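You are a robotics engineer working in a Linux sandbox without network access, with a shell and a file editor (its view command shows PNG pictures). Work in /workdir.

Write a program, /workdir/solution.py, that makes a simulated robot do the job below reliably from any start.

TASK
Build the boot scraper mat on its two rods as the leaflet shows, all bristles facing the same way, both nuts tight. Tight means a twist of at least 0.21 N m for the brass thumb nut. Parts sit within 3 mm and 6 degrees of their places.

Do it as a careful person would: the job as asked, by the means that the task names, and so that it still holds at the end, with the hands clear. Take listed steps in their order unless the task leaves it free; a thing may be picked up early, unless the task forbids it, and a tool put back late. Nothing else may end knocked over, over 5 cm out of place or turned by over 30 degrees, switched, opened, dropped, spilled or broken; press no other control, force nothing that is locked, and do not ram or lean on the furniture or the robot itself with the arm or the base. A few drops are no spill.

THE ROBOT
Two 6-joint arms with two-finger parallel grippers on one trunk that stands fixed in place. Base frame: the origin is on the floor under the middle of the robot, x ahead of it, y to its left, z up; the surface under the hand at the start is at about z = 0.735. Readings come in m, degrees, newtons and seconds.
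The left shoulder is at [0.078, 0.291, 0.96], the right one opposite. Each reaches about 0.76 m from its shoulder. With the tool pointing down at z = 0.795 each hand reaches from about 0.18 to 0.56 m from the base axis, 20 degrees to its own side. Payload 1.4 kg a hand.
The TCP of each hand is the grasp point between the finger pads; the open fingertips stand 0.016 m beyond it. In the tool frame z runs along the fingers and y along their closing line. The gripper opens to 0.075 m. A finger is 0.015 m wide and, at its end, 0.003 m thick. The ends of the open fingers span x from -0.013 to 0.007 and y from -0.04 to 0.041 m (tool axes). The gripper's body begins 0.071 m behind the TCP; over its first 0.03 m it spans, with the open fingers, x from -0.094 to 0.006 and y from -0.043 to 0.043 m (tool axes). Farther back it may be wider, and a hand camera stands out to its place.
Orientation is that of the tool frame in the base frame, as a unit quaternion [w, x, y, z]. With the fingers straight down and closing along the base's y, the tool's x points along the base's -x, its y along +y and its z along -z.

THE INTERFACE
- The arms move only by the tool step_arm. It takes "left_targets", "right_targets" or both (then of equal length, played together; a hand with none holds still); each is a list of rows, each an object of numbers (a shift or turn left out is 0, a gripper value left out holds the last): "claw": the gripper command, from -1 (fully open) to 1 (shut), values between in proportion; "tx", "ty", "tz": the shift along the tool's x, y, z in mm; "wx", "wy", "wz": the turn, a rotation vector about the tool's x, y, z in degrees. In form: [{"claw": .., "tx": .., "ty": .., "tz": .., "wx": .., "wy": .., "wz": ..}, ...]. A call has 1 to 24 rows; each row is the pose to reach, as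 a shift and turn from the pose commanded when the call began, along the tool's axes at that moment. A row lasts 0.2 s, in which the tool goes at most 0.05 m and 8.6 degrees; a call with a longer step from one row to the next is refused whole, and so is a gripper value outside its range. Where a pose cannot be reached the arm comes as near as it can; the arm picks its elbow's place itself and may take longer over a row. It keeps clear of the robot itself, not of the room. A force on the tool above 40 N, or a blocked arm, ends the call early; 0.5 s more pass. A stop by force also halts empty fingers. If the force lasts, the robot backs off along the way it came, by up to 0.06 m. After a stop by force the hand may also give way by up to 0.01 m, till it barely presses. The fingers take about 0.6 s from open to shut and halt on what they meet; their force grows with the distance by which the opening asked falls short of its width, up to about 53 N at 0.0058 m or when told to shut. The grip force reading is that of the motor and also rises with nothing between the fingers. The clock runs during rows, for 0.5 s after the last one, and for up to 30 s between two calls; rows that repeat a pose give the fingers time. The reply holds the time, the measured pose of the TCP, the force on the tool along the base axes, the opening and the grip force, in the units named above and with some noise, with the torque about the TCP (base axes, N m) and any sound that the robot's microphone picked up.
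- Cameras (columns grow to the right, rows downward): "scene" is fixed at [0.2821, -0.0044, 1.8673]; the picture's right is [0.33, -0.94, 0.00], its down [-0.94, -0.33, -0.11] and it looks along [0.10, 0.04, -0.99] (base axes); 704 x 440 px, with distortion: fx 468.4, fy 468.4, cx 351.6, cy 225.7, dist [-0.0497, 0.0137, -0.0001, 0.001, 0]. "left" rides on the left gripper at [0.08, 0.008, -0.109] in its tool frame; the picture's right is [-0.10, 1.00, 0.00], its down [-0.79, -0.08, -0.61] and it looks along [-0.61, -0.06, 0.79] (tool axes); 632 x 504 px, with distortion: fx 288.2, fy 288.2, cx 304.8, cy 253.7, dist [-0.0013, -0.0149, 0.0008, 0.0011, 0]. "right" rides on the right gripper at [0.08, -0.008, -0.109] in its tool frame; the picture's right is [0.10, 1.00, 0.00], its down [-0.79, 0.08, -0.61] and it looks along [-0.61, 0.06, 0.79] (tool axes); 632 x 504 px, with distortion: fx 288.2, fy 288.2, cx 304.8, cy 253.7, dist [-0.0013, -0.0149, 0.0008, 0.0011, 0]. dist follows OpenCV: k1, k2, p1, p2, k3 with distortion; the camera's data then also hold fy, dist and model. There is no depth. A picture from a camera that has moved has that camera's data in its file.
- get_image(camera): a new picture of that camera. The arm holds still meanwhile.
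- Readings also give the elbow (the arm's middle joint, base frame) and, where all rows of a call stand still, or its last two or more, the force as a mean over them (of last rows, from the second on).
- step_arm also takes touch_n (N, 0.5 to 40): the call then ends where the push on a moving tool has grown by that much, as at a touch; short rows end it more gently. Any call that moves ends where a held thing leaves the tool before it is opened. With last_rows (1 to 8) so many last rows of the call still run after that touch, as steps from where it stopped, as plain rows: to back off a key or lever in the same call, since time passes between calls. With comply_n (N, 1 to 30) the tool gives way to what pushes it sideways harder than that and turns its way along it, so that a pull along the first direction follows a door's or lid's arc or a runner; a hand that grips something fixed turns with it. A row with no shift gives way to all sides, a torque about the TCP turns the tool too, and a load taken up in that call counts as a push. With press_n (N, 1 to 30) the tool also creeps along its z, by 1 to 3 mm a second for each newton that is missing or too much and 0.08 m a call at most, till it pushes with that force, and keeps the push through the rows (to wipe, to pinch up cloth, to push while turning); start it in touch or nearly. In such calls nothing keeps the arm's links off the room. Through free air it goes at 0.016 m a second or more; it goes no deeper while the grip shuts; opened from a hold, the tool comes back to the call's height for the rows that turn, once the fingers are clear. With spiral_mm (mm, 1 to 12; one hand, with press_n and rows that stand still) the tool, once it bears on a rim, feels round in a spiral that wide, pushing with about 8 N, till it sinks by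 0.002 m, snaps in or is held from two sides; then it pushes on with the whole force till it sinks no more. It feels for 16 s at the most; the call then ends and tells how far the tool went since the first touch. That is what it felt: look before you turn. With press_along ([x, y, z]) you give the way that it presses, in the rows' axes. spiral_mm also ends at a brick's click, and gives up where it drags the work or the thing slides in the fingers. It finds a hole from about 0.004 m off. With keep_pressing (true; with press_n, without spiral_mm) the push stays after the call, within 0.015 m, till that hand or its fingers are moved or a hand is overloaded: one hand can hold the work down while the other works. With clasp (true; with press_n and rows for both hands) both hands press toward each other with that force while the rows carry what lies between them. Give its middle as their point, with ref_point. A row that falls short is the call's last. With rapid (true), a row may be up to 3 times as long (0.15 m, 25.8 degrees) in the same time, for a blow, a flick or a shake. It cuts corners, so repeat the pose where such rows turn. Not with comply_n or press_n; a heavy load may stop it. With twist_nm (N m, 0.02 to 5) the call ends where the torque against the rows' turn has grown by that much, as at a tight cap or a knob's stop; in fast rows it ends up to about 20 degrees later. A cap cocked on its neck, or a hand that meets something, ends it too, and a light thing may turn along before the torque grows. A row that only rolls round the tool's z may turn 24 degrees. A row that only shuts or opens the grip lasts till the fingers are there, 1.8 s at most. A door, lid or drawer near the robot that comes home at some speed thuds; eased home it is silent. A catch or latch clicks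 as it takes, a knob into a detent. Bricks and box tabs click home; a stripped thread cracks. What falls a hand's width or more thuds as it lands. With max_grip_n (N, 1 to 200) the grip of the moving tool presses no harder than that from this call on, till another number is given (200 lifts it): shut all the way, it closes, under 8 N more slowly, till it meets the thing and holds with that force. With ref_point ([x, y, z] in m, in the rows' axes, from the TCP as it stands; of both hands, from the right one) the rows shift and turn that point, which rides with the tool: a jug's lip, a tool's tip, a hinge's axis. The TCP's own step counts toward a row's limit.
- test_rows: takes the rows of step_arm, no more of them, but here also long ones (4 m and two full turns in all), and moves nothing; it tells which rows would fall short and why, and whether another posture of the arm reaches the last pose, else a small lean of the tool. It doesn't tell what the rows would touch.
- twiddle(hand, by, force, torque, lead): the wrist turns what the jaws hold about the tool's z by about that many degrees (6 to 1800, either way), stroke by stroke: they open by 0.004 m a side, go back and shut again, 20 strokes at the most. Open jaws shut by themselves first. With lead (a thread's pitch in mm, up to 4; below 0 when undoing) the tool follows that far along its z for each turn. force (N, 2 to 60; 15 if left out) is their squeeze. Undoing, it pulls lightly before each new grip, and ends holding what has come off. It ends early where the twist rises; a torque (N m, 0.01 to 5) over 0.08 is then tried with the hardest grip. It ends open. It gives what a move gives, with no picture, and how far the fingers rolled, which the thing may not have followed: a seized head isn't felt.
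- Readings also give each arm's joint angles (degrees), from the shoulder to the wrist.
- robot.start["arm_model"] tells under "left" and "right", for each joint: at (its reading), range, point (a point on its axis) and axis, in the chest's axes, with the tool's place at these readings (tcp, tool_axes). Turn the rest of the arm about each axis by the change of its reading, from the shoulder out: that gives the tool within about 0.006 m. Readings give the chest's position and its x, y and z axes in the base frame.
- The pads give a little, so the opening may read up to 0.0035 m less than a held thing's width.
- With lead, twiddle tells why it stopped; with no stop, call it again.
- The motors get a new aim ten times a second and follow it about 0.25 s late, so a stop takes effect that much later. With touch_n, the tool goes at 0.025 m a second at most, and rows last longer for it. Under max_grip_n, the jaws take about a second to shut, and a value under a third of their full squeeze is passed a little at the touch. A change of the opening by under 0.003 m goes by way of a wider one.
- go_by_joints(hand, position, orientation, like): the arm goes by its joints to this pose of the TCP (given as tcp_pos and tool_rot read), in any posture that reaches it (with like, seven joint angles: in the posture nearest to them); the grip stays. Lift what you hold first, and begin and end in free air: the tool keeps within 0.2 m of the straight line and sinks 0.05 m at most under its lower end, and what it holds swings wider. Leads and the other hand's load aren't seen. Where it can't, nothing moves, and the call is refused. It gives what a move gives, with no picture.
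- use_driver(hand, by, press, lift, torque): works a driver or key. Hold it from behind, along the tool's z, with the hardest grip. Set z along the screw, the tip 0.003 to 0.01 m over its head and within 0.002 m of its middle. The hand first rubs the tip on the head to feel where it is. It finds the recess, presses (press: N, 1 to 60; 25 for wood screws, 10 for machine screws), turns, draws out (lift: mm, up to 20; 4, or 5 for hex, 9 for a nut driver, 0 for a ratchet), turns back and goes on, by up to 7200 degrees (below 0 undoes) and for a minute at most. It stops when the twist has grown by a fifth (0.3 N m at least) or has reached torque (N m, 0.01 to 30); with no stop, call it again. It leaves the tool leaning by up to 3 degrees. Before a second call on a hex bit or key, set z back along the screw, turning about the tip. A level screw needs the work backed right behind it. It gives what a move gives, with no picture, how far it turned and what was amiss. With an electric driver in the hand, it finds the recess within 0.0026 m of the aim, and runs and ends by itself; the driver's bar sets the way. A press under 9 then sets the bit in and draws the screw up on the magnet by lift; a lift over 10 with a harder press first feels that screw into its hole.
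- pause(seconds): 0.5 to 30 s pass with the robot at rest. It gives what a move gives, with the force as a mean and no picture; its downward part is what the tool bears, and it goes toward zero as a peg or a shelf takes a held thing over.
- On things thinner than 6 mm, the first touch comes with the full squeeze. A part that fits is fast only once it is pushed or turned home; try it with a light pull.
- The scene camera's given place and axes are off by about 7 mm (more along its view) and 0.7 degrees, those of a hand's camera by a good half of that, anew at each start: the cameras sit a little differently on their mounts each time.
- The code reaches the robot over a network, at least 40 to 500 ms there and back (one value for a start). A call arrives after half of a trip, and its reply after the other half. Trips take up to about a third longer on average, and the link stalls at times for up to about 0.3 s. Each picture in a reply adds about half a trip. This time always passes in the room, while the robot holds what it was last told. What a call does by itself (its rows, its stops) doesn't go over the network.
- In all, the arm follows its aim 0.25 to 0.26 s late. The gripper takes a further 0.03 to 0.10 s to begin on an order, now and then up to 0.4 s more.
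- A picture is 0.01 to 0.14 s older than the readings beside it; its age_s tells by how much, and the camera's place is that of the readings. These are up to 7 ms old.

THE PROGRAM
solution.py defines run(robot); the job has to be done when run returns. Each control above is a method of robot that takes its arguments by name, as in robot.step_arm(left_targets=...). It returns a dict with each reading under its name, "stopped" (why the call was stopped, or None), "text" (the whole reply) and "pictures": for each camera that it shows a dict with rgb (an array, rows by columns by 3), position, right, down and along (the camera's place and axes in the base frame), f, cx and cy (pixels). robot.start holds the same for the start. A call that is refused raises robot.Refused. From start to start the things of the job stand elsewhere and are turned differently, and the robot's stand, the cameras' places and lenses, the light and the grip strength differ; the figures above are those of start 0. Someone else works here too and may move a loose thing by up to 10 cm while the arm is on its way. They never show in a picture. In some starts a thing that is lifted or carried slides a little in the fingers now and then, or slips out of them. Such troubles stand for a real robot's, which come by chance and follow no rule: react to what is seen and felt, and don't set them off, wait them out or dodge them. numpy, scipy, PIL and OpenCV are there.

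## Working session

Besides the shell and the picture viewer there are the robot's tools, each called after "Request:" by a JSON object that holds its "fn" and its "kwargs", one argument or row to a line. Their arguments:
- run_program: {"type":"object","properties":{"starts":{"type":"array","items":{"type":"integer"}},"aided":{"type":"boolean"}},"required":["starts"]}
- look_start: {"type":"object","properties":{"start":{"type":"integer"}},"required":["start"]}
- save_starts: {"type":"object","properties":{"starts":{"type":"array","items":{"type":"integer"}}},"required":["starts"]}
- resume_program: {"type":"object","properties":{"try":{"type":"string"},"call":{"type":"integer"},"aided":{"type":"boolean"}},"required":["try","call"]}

Start 0 reads:
t: 0.0
left_tcp_pos: [0.2934, 0.161, 0.9779]
left_tool_rot: [0.003, 0.002, 1.0, 0.001]
left_contact_force: [0.4, 0.3, 0.0]
left_moment: [0.0, -0.03, -0.04]
left_grip_width: 0.075
left_grasp_force: 0.1
left_joint angles: [26.8, 8.1, 0.0, 96.3, 75.3, 90.3, 26.6]
left_elbow: [0.1096, 0.2734, 1.221]
right_tcp_pos: [0.317, -0.1066, 0.9784]
right_tool_rot: [0.003, -0.003, 1.0, -0.001]
right_contact_force: [-0.2, 0.2, -0.6]
right_moment: [-0.03, 0.01, -0.03]
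right_grip_width: 0.0748
right_grasp_force: 0.1
right_joint angles: [32.9, 18.6, 0.0, 83.1, 77.9, 90.3, 32.6]
right_elbow: [0.1491, -0.2407, 1.2103]
chest position: [0.0001, -0.0002, 0.96]
chest axes: [[1.0, 0.0004, 0.0], [-0.0004, 1.0, 0.0], [0.0, 0.0, 1.0]]
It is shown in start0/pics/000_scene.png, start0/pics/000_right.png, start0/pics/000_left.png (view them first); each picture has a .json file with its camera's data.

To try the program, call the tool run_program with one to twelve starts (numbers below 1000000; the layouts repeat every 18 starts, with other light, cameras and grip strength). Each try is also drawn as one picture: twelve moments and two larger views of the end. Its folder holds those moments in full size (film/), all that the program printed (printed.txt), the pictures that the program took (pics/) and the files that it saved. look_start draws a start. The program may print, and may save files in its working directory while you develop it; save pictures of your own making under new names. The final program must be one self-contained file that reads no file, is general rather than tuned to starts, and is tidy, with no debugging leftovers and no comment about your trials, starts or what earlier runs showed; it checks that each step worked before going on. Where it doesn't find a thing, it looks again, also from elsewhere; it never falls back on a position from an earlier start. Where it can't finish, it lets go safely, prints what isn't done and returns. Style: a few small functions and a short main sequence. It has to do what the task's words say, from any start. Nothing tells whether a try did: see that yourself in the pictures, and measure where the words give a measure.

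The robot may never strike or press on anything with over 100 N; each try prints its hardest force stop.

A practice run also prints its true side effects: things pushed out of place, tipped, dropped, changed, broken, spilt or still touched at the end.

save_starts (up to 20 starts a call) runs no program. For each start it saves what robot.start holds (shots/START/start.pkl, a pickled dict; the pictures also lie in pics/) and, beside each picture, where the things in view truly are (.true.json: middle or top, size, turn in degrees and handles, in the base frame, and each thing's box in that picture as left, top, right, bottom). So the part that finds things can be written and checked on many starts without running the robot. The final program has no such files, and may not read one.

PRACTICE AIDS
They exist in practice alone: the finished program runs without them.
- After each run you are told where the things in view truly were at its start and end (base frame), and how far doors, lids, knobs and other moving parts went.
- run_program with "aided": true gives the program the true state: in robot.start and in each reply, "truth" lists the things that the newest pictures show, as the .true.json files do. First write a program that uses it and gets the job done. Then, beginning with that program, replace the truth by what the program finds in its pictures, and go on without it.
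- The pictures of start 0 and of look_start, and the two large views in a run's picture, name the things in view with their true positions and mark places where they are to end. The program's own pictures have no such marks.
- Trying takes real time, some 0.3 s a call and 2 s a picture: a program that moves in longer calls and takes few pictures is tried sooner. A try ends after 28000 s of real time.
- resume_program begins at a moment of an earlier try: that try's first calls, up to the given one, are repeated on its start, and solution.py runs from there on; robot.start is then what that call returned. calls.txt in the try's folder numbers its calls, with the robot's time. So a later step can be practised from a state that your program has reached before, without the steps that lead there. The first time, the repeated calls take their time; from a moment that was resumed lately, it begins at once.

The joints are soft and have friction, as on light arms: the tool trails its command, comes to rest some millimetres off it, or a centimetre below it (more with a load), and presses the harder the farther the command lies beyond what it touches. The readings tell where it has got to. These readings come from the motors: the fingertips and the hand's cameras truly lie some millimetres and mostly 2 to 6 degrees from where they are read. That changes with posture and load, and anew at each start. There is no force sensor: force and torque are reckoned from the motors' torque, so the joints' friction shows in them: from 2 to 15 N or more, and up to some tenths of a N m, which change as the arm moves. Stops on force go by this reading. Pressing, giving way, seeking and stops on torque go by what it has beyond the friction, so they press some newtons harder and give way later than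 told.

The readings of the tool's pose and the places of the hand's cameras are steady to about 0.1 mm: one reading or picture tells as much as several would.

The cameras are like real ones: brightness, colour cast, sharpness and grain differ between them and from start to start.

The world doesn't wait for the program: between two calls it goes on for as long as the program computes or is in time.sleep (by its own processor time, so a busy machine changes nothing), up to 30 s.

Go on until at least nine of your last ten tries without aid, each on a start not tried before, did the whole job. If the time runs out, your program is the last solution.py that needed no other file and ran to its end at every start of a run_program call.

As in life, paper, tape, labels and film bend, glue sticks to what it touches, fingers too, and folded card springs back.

```bash
cd /workdir; ls -laR . | head -50; for f in start0/pics/*.json; do echo $f; cat $f; echo; done; nproc; free -g; python3 -V
```

```text
.:
total 16
drwxr-xr-x  4 agent agent 4096 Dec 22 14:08 .
drwxr-xr-x 22 root  root  4096 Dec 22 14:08 ..
drwxr-xr-x  2 agent agent 4096 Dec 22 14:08 pics
drwxr-xr-x  3 agent agent 4096 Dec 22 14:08 start0

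./pics:
total 8
drwxr-xr-x 2 agent agent 4096 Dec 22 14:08 .
drwxr-xr-x 4 agent agent 4096 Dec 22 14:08 ..

./start0:
total 12
drwxr-xr-x 3 agent agent 4096 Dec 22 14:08 .
drwxr-xr-x 4 agent agent 4096 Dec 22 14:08 ..
drwxr-xr-x 2 agent agent 4096 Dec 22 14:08 pics

./start0/pics:
total 1296
drwxr-xr-x 2 agent agent   4096 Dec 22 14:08 .
drwxr-xr-x 3 agent agent   4096 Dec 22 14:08 ..
-rw-r--r-- 1 agent agent    276 Jan  1  1970 000_left.json
-rw-r--r-- 1 agent agent 442512 Jan  1  1970 000_left.png
-rw-r--r-- 1 agent agent    277 Jan  1  1970 000_right.json
-rw-r--r-- 1 agent agent 420291 Jan  1  1970 000_right.png
-rw-r--r-- 1 agent agent    276 Jan  1  1970 000_scene.json
-rw-r--r-- 1 agent agent 434872 Jan  1  1970 000_scene.png
start0/pics/000_left.json
{"position": [0.2123, 0.1691, 1.087], "right": [0.1013, 0.9949, 0.0024], "down": [0.7837, -0.0813, 0.6157], "along": [0.6128, -0.0605, -0.788], "f": 288.2, "cx": 304.8, "cy": 253.7, "fy": 288.2, "dist": [-0.0013, -0.0149, 0.0008, 0.0011, 0], "model": "radial", "age_s": 0.037}
start0/pics/000_right.json
{"position": [0.236, -0.1143, 1.0863], "right": [-0.1024, 0.9947, -0.0033], "down": [0.783, 0.0826, 0.6165], "along": [0.6135, 0.0605, -0.7874], "f": 288.2, "cx": 304.8, "cy": 253.7, "fy": 288.2, "dist": [-0.0013, -0.0149, 0.0008, 0.0011, 0], "model": "radial", "age_s": 0.045}
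start0/pics/000_scene.json
{"position": [0.2821, -0.0044, 1.8673], "right": [0.3347, -0.9423, 0.0], "down": [-0.9369, -0.3328, -0.1075], "along": [0.1013, 0.036, -0.9942], "f": 468.4, "cx": 351.6, "cy": 225.7, "fy": 468.4, "dist": [-0.0497, 0.0137, -0.0001, 0.001, 0], "model": "radial", "age_s": 0.093}
2
               total        used        free      shared  buff/cache   available
Mem:               3           0           3           0           0           3
Swap:              0           0           0
Python 3.13.15
```

View /workdir/start0/pics/000_scene.png

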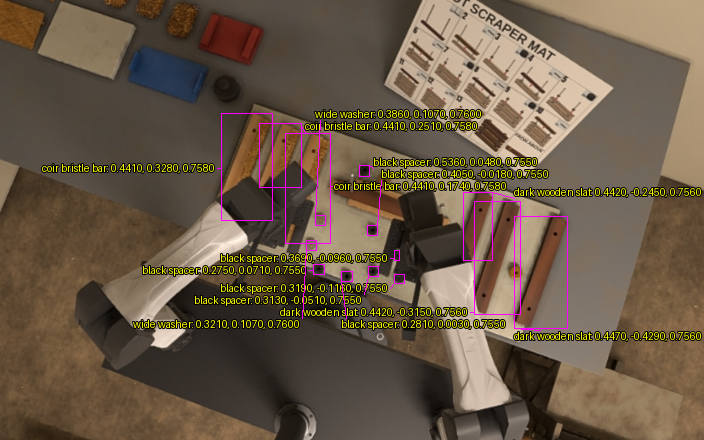

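View /workdir/start0/pics/000_right.png

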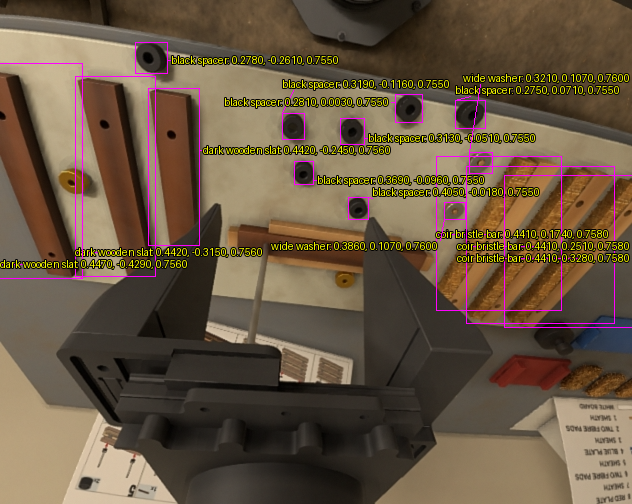

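View /workdir/start0/pics/000_left.png

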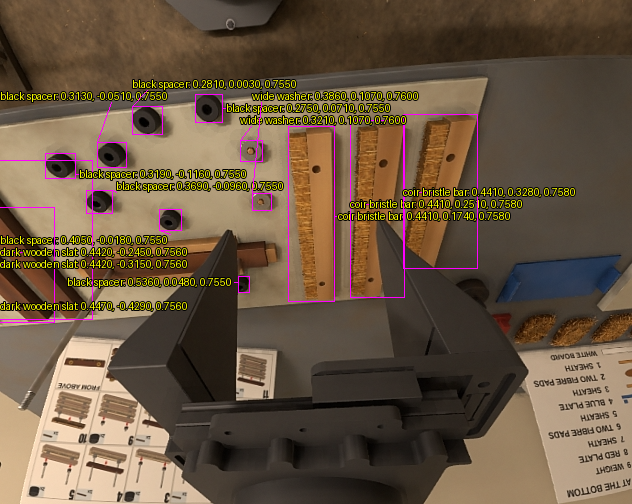

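Request:
{"fn": "save_starts", "kwargs": {
  "starts": [0,1,2,3,4,5,6,7,8,9,10,11,12,13,14,15,16,17]
}}

```text
shots/0: start.pkl, pics/000_scene.true.json, pics/000_right.true.json, pics/000_left.true.json
shots/1: start.pkl, pics/000_scene.true.json, pics/000_right.true.json, pics/000_left.true.json
shots/2: start.pkl, pics/000_scene.true.json, pics/000_right.true.json, pics/000_left.true.json
shots/3: start.pkl, pics/000_scene.true.json, pics/000_right.true.json, pics/000_left.true.json
shots/4: start.pkl, pics/000_scene.true.json, pics/000_right.true.json, pics/000_left.true.json
shots/5: start.pkl, pics/000_scene.true.json, pics/000_right.true.json, pics/000_left.true.json
shots/6: start.pkl, pics/000_scene.true.json, pics/000_right.true.json, pics/000_left.true.json
shots/7: start.pkl, pics/000_scene.true.json, pics/000_right.true.json, pics/000_left.true.json
shots/8: start.pkl, pics/000_scene.true.json, pics/000_right.true.json, pics/000_left.true.json
shots/9: start.pkl, pics/000_scene.true.json, pics/000_right.true.json, pics/000_left.true.json
shots/10: start.pkl, pics/000_scene.true.json, pics/000_right.true.json, pics/000_left.true.json
shots/11: start.pkl, pics/000_scene.true.json, pics/000_right.true.json, pics/000_left.true.json
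shots/12: start.pkl, pics/000_scene.true.json, pics/000_right.true.json, pics/000_left.true.json
shots/13: start.pkl, pics/000_scene.true.json, pics/000_right.true.json, pics/000_left.true.json
shots/14: start.pkl, pics/000_scene.true.json, pics/000_right.true.json, pics/000_left.true.json
shots/15: start.pkl, pics/000_scene.true.json, pics/000_right.true.json, pics/000_left.true.json
shots/16: start.pkl, pics/000_scene.true.json, pics/000_right.true.json, pics/000_left.true.json
shots/17: start.pkl, pics/000_scene.true.json, pics/000_right.true.json, pics/000_left.true.json
```

```bash
cd /workdir; ls shots/0 shots/0/pics; cat shots/0/pics/000_scene.true.json; echo; python3 -c "
import pickle
s=pickle.load(open('shots/0/start.pkl','rb'))
for k,v in s.items():
    if k=='pictures':
        for c,p in v.items(): print(c,{a:(b if a!='rgb' else b.shape) for a,b in p.items()})
    else: print(k,repr(v))
"; pip list 2>/dev/null
```

```text
shots/0:
pics
start.pkl

shots/0/pics:
000_left.json
000_left.png
000_left.true.json
000_right.json
000_right.png
000_right.true.json
000_scene.json
000_scene.png
000_scene.true.json
{"time_s": 0.0, "things": [{"name": "coir bristle bar", "centre": [0.441, 0.174, 0.758], "size": [0.27, 0.046, 0.022], "yaw": 0.0, "tilt": 0, "foot_top_z": [0.747, 0.769], "box": [285, 133, 330, 243]}, {"name": "black spacer", "centre": [0.369, -0.096, 0.755], "size": [0.024, 0.023, 0.016], "yaw": -55.0, "tilt": 0, "foot_top_z": [0.747, 0.763], "box": [394, 250, 399, 260]}, {"name": "black spacer", "centre": [0.405, -0.018, 0.755], "size": [0.024, 0.023, 0.016], "yaw": 128.0, "tilt": 0, "foot_top_z": [0.747, 0.763], "box": [367, 225, 377, 235]}, {"name": "dark wooden slat", "centre": [0.442, -0.245, 0.756], "size": [0.27, 0.036, 0.018], "yaw": 0.0, "tilt": 0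, "foot_top_z": [0.747, 0.765], "box": [463, 192, 492, 260]}, {"name": "black spacer", "centre": [0.319, -0.116, 0.755], "size": [0.024, 0.023, 0.016], "yaw": 42.0, "tilt": 0, "foot_top_z": [0.747, 0.763], "box": [394, 274, 404, 283]}, {"name": "black spacer", "centre": [0.278, -0.261, 0.755], "size": [0.024, 0.023, 0.016], "yaw": -95.0, "tilt": 0, "foot_top_z": [0.747, 0.763]}, {"name": "coir bristle bar", "centre": [0.441, 0.251, 0.758], "size": [0.27, 0.046, 0.022], "yaw": 0.0, "tilt": 0, "foot_top_z": [0.747, 0.769], "box": [259, 123, 301, 187]}, {"name": "black spacer", "centre": [0.313, -0.051, 0.755], "size": [0.024, 0.023, 0.016], "yaw": -15.0, "tilt": 0, "foot_top_z": [0.747, 0.763], "box": [368, 266, 378, 276]}, {"name": "black spacer", "centre": [0.275, 0.071, 0.755], "size": [0.024, 0.023, 0.016], "yaw": -69.0, "tilt": 0, "foot_top_z": [0.747, 0.763], "box": [313, 264, 324, 274]}, {"name": "dark wooden slat", "centre": [0.442, -0.315, 0.756], "size": [0.27, 0.036, 0.018], "yaw": 0.0, "tilt": 0, "foot_top_z": [0.747, 0.765], "box": [474, 201, 520, 314]}, {"name": "black spacer", "centre": [0.536, 0.048, 0.755], "size": [0.024, 0.023, 0.016], "yaw": 137.0, "tilt": 0, "foot_top_z": [0.747, 0.763], "box": [359, 165, 369, 176]}, {"name": "black spacer", "centre": [0.281, 0.003, 0.755], "size": [0.024, 0.023, 0.016], "yaw": 103.0, "tilt": 0, "foot_top_z": [0.747, 0.763], "box": [341, 271, 352, 281]}, {"name": "coir bristle bar", "centre": [0.441, 0.328, 0.758], "size": [0.27, 0.046, 0.022], "yaw": 0.0, "tilt": 0, "foot_top_z": [0.747, 0.769], "box": [221, 113, 272, 220]}, {"name": "dark wooden slat", "centre": [0.447, -0.429, 0.756], "size": [0.27, 0.036, 0.018], "yaw": 178.0, "tilt": 0, "foot_top_z": [0.747, 0.765], "box": [514, 216, 567, 328]}, {"name": "wide washer",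 "centre": [0.321, 0.107, 0.76], "size": [0.024, 0.023, 0.002], "yaw": 90.0, "tilt": 0, "foot_top_z": [0.759, 0.761], "box": [306, 240, 316, 250]}, {"name": "wide washer", "centre": [0.386, 0.107, 0.76], "size": [0.024, 0.023, 0.002], "yaw": 90.0, "tilt": 0, "foot_top_z": [0.759, 0.761], "box": [315, 215, 325, 225]}]}
stopped None
text 't: 0.0\nleft_tcp_pos: [0.2934, 0.161, 0.9779]\nleft_tool_rot: [0.003, 0.002, 1.0, 0.001]\nleft_contact_force: [0.4, 0.3, 0.0]\nleft_moment: [0.0, -0.03, -0.04]\nleft_grip_width: 0.075\nleft_grasp_force: 0.1\nleft_joint angles: [26.8, 8.1, 0.0, 96.3, 75.3, 90.3, 26.6]\nleft_elbow: [0.1096, 0.2734, 1.221]\nright_tcp_pos: [0.317, -0.1066, 0.9784]\nright_tool_rot: [0.003, -0.003, 1.0, -0.001]\nright_contact_force: [-0.2, 0.2, -0.6]\nright_moment: [-0.03, 0.01, -0.03]\nright_grip_width: 0.0748\nright_grasp_force: 0.1\nright_joint angles: [32.9, 18.6, 0.0, 83.1, 77.9, 90.3, 32.6]\nright_elbow: [0.1491, -0.2407, 1.2103]\nchest position: [0.0001, -0.0002, 0.96]\nchest axes: [[1.0, 0.0004, 0.0], [-0.0004, 1.0, 0.0], [0.0, 0.0, 1.0]]'
t 0.0
left_tcp_pos [0.2934, 0.161, 0.9779]
left_tool_rot [0.003, 0.002, 1.0, 0.001]
left_contact_force [0.4, 0.3, 0.0]
left_moment [0.0, -0.03, -0.04]
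left_grip_width 0.075
left_grasp_force 0.1
left_joint angles [26.8, 8.1, 0.0, 96.3, 75.3, 90.3, 26.6]
left_elbow [0.1096, 0.2734, 1.221]
right_tcp_pos [0.317, -0.1066, 0.9784]
right_tool_rot [0.003, -0.003, 1.0, -0.001]
right_contact_force [-0.2, 0.2, -0.6]
right_moment [-0.03, 0.01, -0.03]
right_grip_width 0.0748
right_grasp_force 0.1
right_joint angles [32.9, 18.6, 0.0, 83.1, 77.9, 90.3, 32.6]
right_elbow [0.1491, -0.2407, 1.2103]
chest position [0.0001, -0.0002, 0.96]
chest axes [[1.0, 0.0004, 0.0], [-0.0004, 1.0, 0.0], [0.0, 0.0, 1.0]]
scene {'position': array([ 0.2821, -0.0044,  1.8673]), 'right': array([ 0.3347, -0.9423,  0.    ]), 'down': array([-0.9369, -0.3328, -0.1075]), 'along': array([ 0.1013,  0.036 , -0.9942]), 'f': 468.4, 'cx': 351.6, 'cy': 225.7, 'fy': 468.4, 'dist': array([-0.0497,  0.0137, -0.0001,  0.001 ,  0.    ]), 'model': 'radial', 'age_s': 0.093, 'rgb': (440, 704, 3)}
right {'position': array([ 0.236 , -0.1143,  1.0863]), 'right': array([-0.1024,  0.9947, -0.0033]), 'down': array([0.783 , 0.0826, 0.6165]), 'along': array([ 0.6135,  0.0605, -0.7874]), 'f': 288.2, 'cx': 304.8, 'cy': 253.7, 'fy': 288.2, 'dist': array([-0.0013, -0.0149,  0.0008,  0.0011,  0.    ]), 'model': 'radial', 'age_s': 0.045, 'rgb': (504, 632, 3)}
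left {'position': array([0.2123, 0.1691, 1.087 ]), 'right': array([0.1013, 0.9949, 0.0024]), 'down': array([ 0.7837, -0.0813,  0.6157]), 'along': array([ 0.6128, -0.0605, -0.788 ]), 'f': 288.2, 'cx': 304.8, 'cy': 253.7, 'fy': 288.2, 'dist': array([-0.0013, -0.0149,  0.0008,  0.0011,  0.    ]), 'model': 'radial', 'age_s': 0.037, 'rgb': (504, 632, 3)}
arm_model {'left': {'at': [26.82, 8.06, 0.0, 96.33, 75.34, 90.28, 26.64], 'range': [[-148.0, 173.0], [-88.0, 118.0], [0.0, 0.0], [2.0, 175.0], [-88.0, 88.0], [2.0, 178.0], [-118.0, 118.0]], 'point': [[0.06, 0.3, -0.0409], [0.0778, 0.291, 0.0], [0.0778, 0.291, 0.0], [0.1109, 0.2742, 0.2614], [0.336, 0.1604, 0.2586], [0.3715, 0.1425, 0.1848], [0.3365, 0.1604, 0.1493]], 'axis': [[0.0, 0.0, -1.0], [0.4512, 0.8924, 0.0], [0.0, 0.0, 0.0], [0.4512, 0.8924, 0.0], [0.4512, 0.8924, 0.0], [0.8924, -0.4512, 0.0046], [-0.0063, -0.0023, 1.0]], 'slides': [False, False, False, False, False, False, False], 'tcp': [0.2933, 0.1608, 0.018], 'tool_axes': [[-1.0, 0.0032, -0.0063], [0.0032, 1.0, 0.0023], [0.0063, 0.0023, -1.0]]}, 'right': {'at': [32.91, 18.63, 0.0, 83.11, 77.94, 90.32, 32.6], 'range': [[-148.0, 173.0], [-88.0, 118.0], [0.0, 0.0], [2.0, 175.0], [-88.0, 88.0], [2.0, 178.0], [-118.0, 118.0]], 'point': [[0.06, -0.3, -0.0409], [0.0768, -0.2891, 0.0], [0.0768, -0.2891, 0.0], [0.1476, -0.2433, 0.2502], [0.3592, -0.1063, 0.259], [0.3927, -0.0846, 0.1853], [0.3598, -0.1062, 0.1497]], 'axis': [[0.0, 0.0, 1.0], [-0.5434, 0.8395, 0.0], [0.0, 0.0, 0.0], [-0.5434, 0.8395, 0.0], [-0.5434, 0.8395, 0.0], [-0.8395, -0.5434, -0.0055], [0.0076, -0.0017, -1.0]], 'slides': [False, False, False, False, False, False, False], 'tcp': [0.3168, -0.1066, 0.0184], 'tool_axes': [[-1.0, -0.0056, -0.0076], [-0.0055, 1.0, -0.0018], [0.0076, -0.0017, -1.0]]}}
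```

View /workdir/shots/0/pics/000_scene.png

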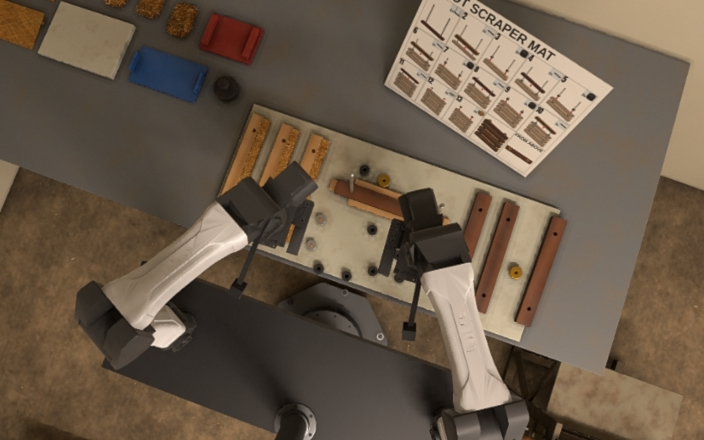

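```bash
cd /workdir; mkdir -p tmp; python3 -c "
from PIL import Image
for k in range(3):
    M=Image.new('RGB',(704*2,440*3))
    for i in range(6):
        M.paste(Image.open(f'shots/{k*6+i}/pics/000_scene.png'),((i%2)*704,(i//2)*440))
    M.save(f'tmp/m{k}.png')
"
python3 -c "
import json
for s in range(18):
    print('---',s)
    seen=set()
    for c in ['scene','left','right']:
        for t in json.load(open(f'shots/{s}/pics/000_{c}.true.json'))['things']:
            k=(t['name'],tuple(t.get('centre',t.get('top',[]))),t['yaw'], tuple(t['size']))
            seen.add(k)
    by={}
    for k in sorted(seen): by.setdefault(k[0],[]).append(k)
    for n,l in by.items(): print(n,l[0][3],[(k[1][0],k[1][1])+((k[2],) if 'a' in n and 'spac' not in n else ()) for k in l])
"
```

```text
--- 0
black spacer (0.024, 0.023, 0.016) [(0.275, 0.071), (0.278, -0.261), (0.281, 0.003), (0.313, -0.051), (0.319, -0.116), (0.369, -0.096), (0.405, -0.018), (0.536, 0.048)]
coir bristle bar (0.27, 0.046, 0.022) [(0.441, 0.174, 0.0), (0.441, 0.251, 0.0), (0.441, 0.328, 0.0)]
dark wooden slat (0.27, 0.036, 0.018) [(0.442, -0.315, 0.0), (0.442, -0.245, 0.0), (0.447, -0.429, 178.0)]
wide washer (0.024, 0.023, 0.002) [(0.321, 0.107, 90.0), (0.386, 0.107, 90.0)]
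--- 1
black spacer (0.024, 0.023, 0.016) [(0.278, 0.037), (0.31, 0.117), (0.333, -0.03), (0.372, -0.136), (0.423, -0.029), (0.423, 0.09), (0.428, -0.082), (0.539, 0.088)]
coir bristle bar (0.27, 0.046, 0.022) [(0.43, 0.461, -172.0), (0.441, 0.224, 0.0), (0.441, 0.301, 0.0)]
dark wooden slat (0.27, 0.036, 0.018) [(0.441, -0.265, 0.0), (0.441, -0.195, 0.0), (0.454, -0.383, 170.0)]
wide washer (0.024, 0.023, 0.002) [(0.322, 0.157, 90.0), (0.387, 0.157, 90.0)]
--- 2
black spacer (0.024, 0.023, 0.016) [(0.328, -0.011), (0.349, -0.151), (0.399, -0.012), (0.42, -0.055), (0.427, -0.131), (0.57, -0.174), (0.571, 0.042), (0.586, -0.03)]
coir bristle bar (0.27, 0.046, 0.022) [(0.491, 0.174, 0.0), (0.491, 0.251, 0.0), (0.504, 0.427, 66.0)]
dark wooden slat (0.27, 0.036, 0.018) [(0.469, -0.461, 174.0), (0.492, -0.315, 0.0), (0.492, -0.245, 0.0)]
wide washer (0.024, 0.023, 0.002) [(0.371, 0.107, 90.0), (0.436, 0.107, 90.0)]
--- 3
black spacer (0.024, 0.023, 0.016) [(0.373, -0.223), (0.379, 0.105), (0.387, -0.075), (0.446, -0.065), (0.477, -0.129), (0.632, -0.103), (0.636, -0.153), (0.641, 0.119)]
coir bristle bar (0.27, 0.046, 0.022) [(0.504, 0.268, -178.0), (0.519, 0.38, -162.0), (0.541, 0.174, 0.0)]
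dark wooden slat (0.27, 0.036, 0.018) [(0.541, -0.315, 0.0), (0.541, -0.245, 0.0), (0.542, -0.474, 59.0)]
wide washer (0.024, 0.023, 0.002) [(0.421, 0.107, 90.0), (0.486, 0.107, 90.0)]
--- 4
black spacer (0.024, 0.023, 0.016) [(0.278, -0.033), (0.334, -0.015), (0.339, -0.156), (0.395, -0.087), (0.427, 0.062), (0.446, -0.25), (0.526, -0.161), (0.536, -0.113)]
coir bristle bar (0.27, 0.046, 0.022) [(0.441, 0.124, 0.0), (0.441, 0.201, 0.0), (0.441, 0.278, 0.0)]
dark wooden slat (0.27, 0.036, 0.018) [(0.386, -0.511, 40.0), (0.442, -0.365, 0.0), (0.442, -0.295, 0.0)]
wide washer (0.024, 0.023, 0.002) [(0.321, 0.057, 90.0), (0.386, 0.057, 90.0)]
--- 5
black spacer (0.024, 0.023, 0.016) [(0.279, -0.198), (0.281, -0.046), (0.286, -0.126), (0.325, -0.246), (0.401, -0.106), (0.425, -0.285), (0.521, -0.133), (0.534, -0.206)]
coir bristle bar (0.27, 0.046, 0.022) [(0.441, 0.024, 0.0), (0.441, 0.101, 0.0), (0.441, 0.178, 0.0)]
dark wooden slat (0.27, 0.036, 0.018) [(0.441, -0.535, 0.0), (0.441, -0.465, 0.0), (0.441, -0.395, 0.0)]
wide washer (0.024, 0.023, 0.002) [(0.321, -0.043, 90.0), (0.386, -0.043, 90.0)]
--- 6
black spacer (0.024, 0.023, 0.016) [(0.325, -0.363), (0.325, 0.196), (0.344, -0.057), (0.388, 0.016), (0.416, -0.103), (0.43, -0.207), (0.586, -0.014), (0.591, -0.18)]
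coir bristle bar (0.27, 0.046, 0.022) [(0.491, 0.124, 0.0), (0.491, 0.201, 0.0), (0.491, 0.278, 0.0)]
dark wooden slat (0.27, 0.036, 0.018) [(0.491, -0.365, 0.0), (0.491, -0.295, 0.0), (0.529, -0.498, -24.0)]
wide washer (0.024, 0.023, 0.002) [(0.371, 0.057, 90.0), (0.436, 0.057, 90.0)]
--- 7
black spacer (0.024, 0.023, 0.016) [(0.177, -0.078), (0.181, -0.154), (0.208, -0.236), (0.244, -0.154), (0.246, -0.1), (0.287, -0.053), (0.29, -0.151), (0.431, -0.115)]
coir bristle bar (0.27, 0.046, 0.022) [(0.313, 0.328, 155.0), (0.342, 0.124, 0.0), (0.342, 0.201, 0.0)]
dark wooden slat (0.27, 0.036, 0.018) [(0.341, -0.435, 0.0), (0.341, -0.365, 0.0), (0.341, -0.295, 0.0)]
wide washer (0.024, 0.023, 0.002) [(0.222, 0.057, 90.0), (0.287, 0.057, 90.0)]
--- 8
black spacer (0.024, 0.023, 0.016) [(0.378, 0.02), (0.421, 0.025), (0.422, -0.063), (0.5, -0.171), (0.507, -0.069), (0.529, 0.066), (0.532, 0.108), (0.632, -0.138)]
coir bristle bar (0.27, 0.046, 0.022) [(0.516, 0.403, 156.0), (0.542, 0.174, 0.0), (0.542, 0.251, 0.0)]
dark wooden slat (0.27, 0.036, 0.018) [(0.542, -0.385, 0.0), (0.542, -0.315, 0.0), (0.542, -0.245, 0.0)]
wide washer (0.024, 0.023, 0.002) [(0.422, 0.107, 90.0), (0.487, 0.107, 90.0)]
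--- 9
black spacer (0.024, 0.023, 0.016) [(0.329, 0.046), (0.332, -0.088), (0.34, -0.024), (0.341, -0.177), (0.396, 0.058), (0.446, -0.003), (0.471, -0.172), (0.591, -0.028)]
coir bristle bar (0.27, 0.046, 0.022) [(0.451, 0.366, -179.0), (0.491, 0.174, 0.0), (0.491, 0.251, 0.0)]
dark wooden slat (0.27, 0.036, 0.018) [(0.488, -0.466, 129.0), (0.491, -0.315, 0.0), (0.491, -0.245, 0.0)]
wide washer (0.024, 0.023, 0.002) [(0.371, 0.107, 90.0), (0.436, 0.107, 90.0)]
--- 10
black spacer (0.024, 0.023, 0.016) [(0.224, 0.022), (0.226, -0.276), (0.226, -0.123), (0.306, -0.089), (0.366, -0.112), (0.478, 0.031), (0.482, 0.095), (0.483, -0.056)]
coir bristle bar (0.27, 0.046, 0.022) [(0.391, 0.251, 0.0), (0.391, 0.328, 0.0), (0.413, 0.165, 1.0)]
dark wooden slat (0.27, 0.036, 0.018) [(0.366, -0.449, -161.0), (0.391, -0.315, 0.0), (0.391, -0.245, 0.0)]
wide washer (0.024, 0.023, 0.002) [(0.272, 0.107, 90.0), (0.336, 0.107, 90.0)]
--- 11
black spacer (0.024, 0.023, 0.016) [(0.275, 0.278), (0.279, 0.168), (0.328, -0.001), (0.403, 0.057), (0.43, -0.075), (0.43, -0.022), (0.525, -0.08), (0.525, 0.062)]
coir bristle bar (0.27, 0.046, 0.022) [(0.441, 0.224, 0.0), (0.441, 0.301, 0.0), (0.527, 0.383, 173.0)]
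dark wooden slat (0.27, 0.036, 0.018) [(0.408, -0.414, 29.0), (0.442, -0.265, 0.0), (0.442, -0.195, 0.0)]
wide washer (0.024, 0.023, 0.002) [(0.321, 0.157, 90.0), (0.386, 0.157, 90.0)]
--- 12
black spacer (0.024, 0.023, 0.016) [(0.226, -0.414), (0.228, 0.083), (0.235, -0.061), (0.277, -0.209), (0.313, -0.068), (0.338, -0.173), (0.477, -0.191), (0.485, -0.077)]
coir bristle bar (0.27, 0.046, 0.022) [(0.391, 0.074, 0.0), (0.391, 0.151, 0.0), (0.424, 0.244, 173.0)]
dark wooden slat (0.27, 0.036, 0.018) [(0.376, -0.579, 31.0), (0.392, -0.415, 0.0), (0.392, -0.345, 0.0)]
wide washer (0.024, 0.023, 0.002) [(0.271, 0.007, 90.0), (0.336, 0.007, 90.0)]
--- 13
black spacer (0.024, 0.023, 0.016) [(0.229, 0.14), (0.231, -0.213), (0.248, -0.115), (0.313, -0.11), (0.379, -0.143), (0.394, -0.251), (0.479, -0.222), (0.491, -0.061)]
coir bristle bar (0.27, 0.046, 0.022) [(0.392, 0.124, 0.0), (0.392, 0.201, 0.0), (0.427, 0.294, -4.0)]
dark wooden slat (0.27, 0.036, 0.018) [(0.392, -0.365, 0.0), (0.392, -0.295, 0.0), (0.414, -0.525, 22.0)]
wide washer (0.024, 0.023, 0.002) [(0.272, 0.057, 90.0), (0.337, 0.057, 90.0)]
--- 14
black spacer (0.024, 0.023, 0.016) [(0.274, 0.16), (0.345, 0.003), (0.347, 0.056), (0.416, 0.025), (0.426, -0.131), (0.523, -0.107), (0.527, 0.01), (0.539, 0.118)]
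coir bristle bar (0.27, 0.046, 0.022) [(0.414, 0.251, -174.0), (0.441, 0.174, 0.0), (0.441, 0.328, 0.0)]
dark wooden slat (0.27, 0.036, 0.018) [(0.442, -0.315, 0.0), (0.442, -0.245, 0.0), (0.477, -0.45, 23.0)]
wide washer (0.024, 0.023, 0.002) [(0.322, 0.107, 90.0), (0.387, 0.107, 90.0)]
--- 15
black spacer (0.024, 0.023, 0.016) [(0.323, -0.371), (0.328, 0.085), (0.329, -0.031), (0.33, -0.098), (0.331, -0.274), (0.387, -0.103), (0.577, -0.127), (0.581, -0.314)]
coir bristle bar (0.27, 0.046, 0.022) [(0.452, 0.256, -9.0), (0.491, 0.024, 0.0), (0.491, 0.101, 0.0)]
dark wooden slat (0.27, 0.036, 0.018) [(0.492, -0.535, 0.0), (0.492, -0.465, 0.0), (0.492, -0.395, 0.0)]
wide washer (0.024, 0.023, 0.002) [(0.372, -0.043, 90.0), (0.437, -0.043, 90.0)]
--- 16
black spacer (0.024, 0.023, 0.016) [(0.279, 0.181), (0.297, -0.039), (0.427, -0.116), (0.427, -0.057), (0.428, 0.094), (0.474, 0.305), (0.538, -0.052), (0.539, -0.186)]
coir bristle bar (0.27, 0.046, 0.022) [(0.436, 0.41, -177.0), (0.441, 0.174, 0.0), (0.441, 0.251, 0.0)]
dark wooden slat (0.27, 0.036, 0.018) [(0.426, -0.466, 159.0), (0.441, -0.315, 0.0), (0.441, -0.245, 0.0)]
wide washer (0.024, 0.023, 0.002) [(0.321, 0.107, 90.0), (0.386, 0.107, 90.0)]
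--- 17
black spacer (0.024, 0.023, 0.016) [(0.398, -0.147), (0.401, 0.094), (0.418, -0.318), (0.487, -0.013), (0.489, 0.105), (0.515, 0.051), (0.631, 0.013), (0.636, 0.061)]
coir bristle bar (0.27, 0.046, 0.022) [(0.538, 0.452, -179.0), (0.541, 0.224, 0.0), (0.541, 0.301, 0.0)]
dark wooden slat (0.27, 0.036, 0.018) [(0.542, -0.265, 0.0), (0.542, -0.195, 0.0), (0.57, -0.41, 15.0)]
wide washer (0.024, 0.023, 0.002) [(0.421, 0.157, 90.0), (0.486, 0.157, 90.0)]
```

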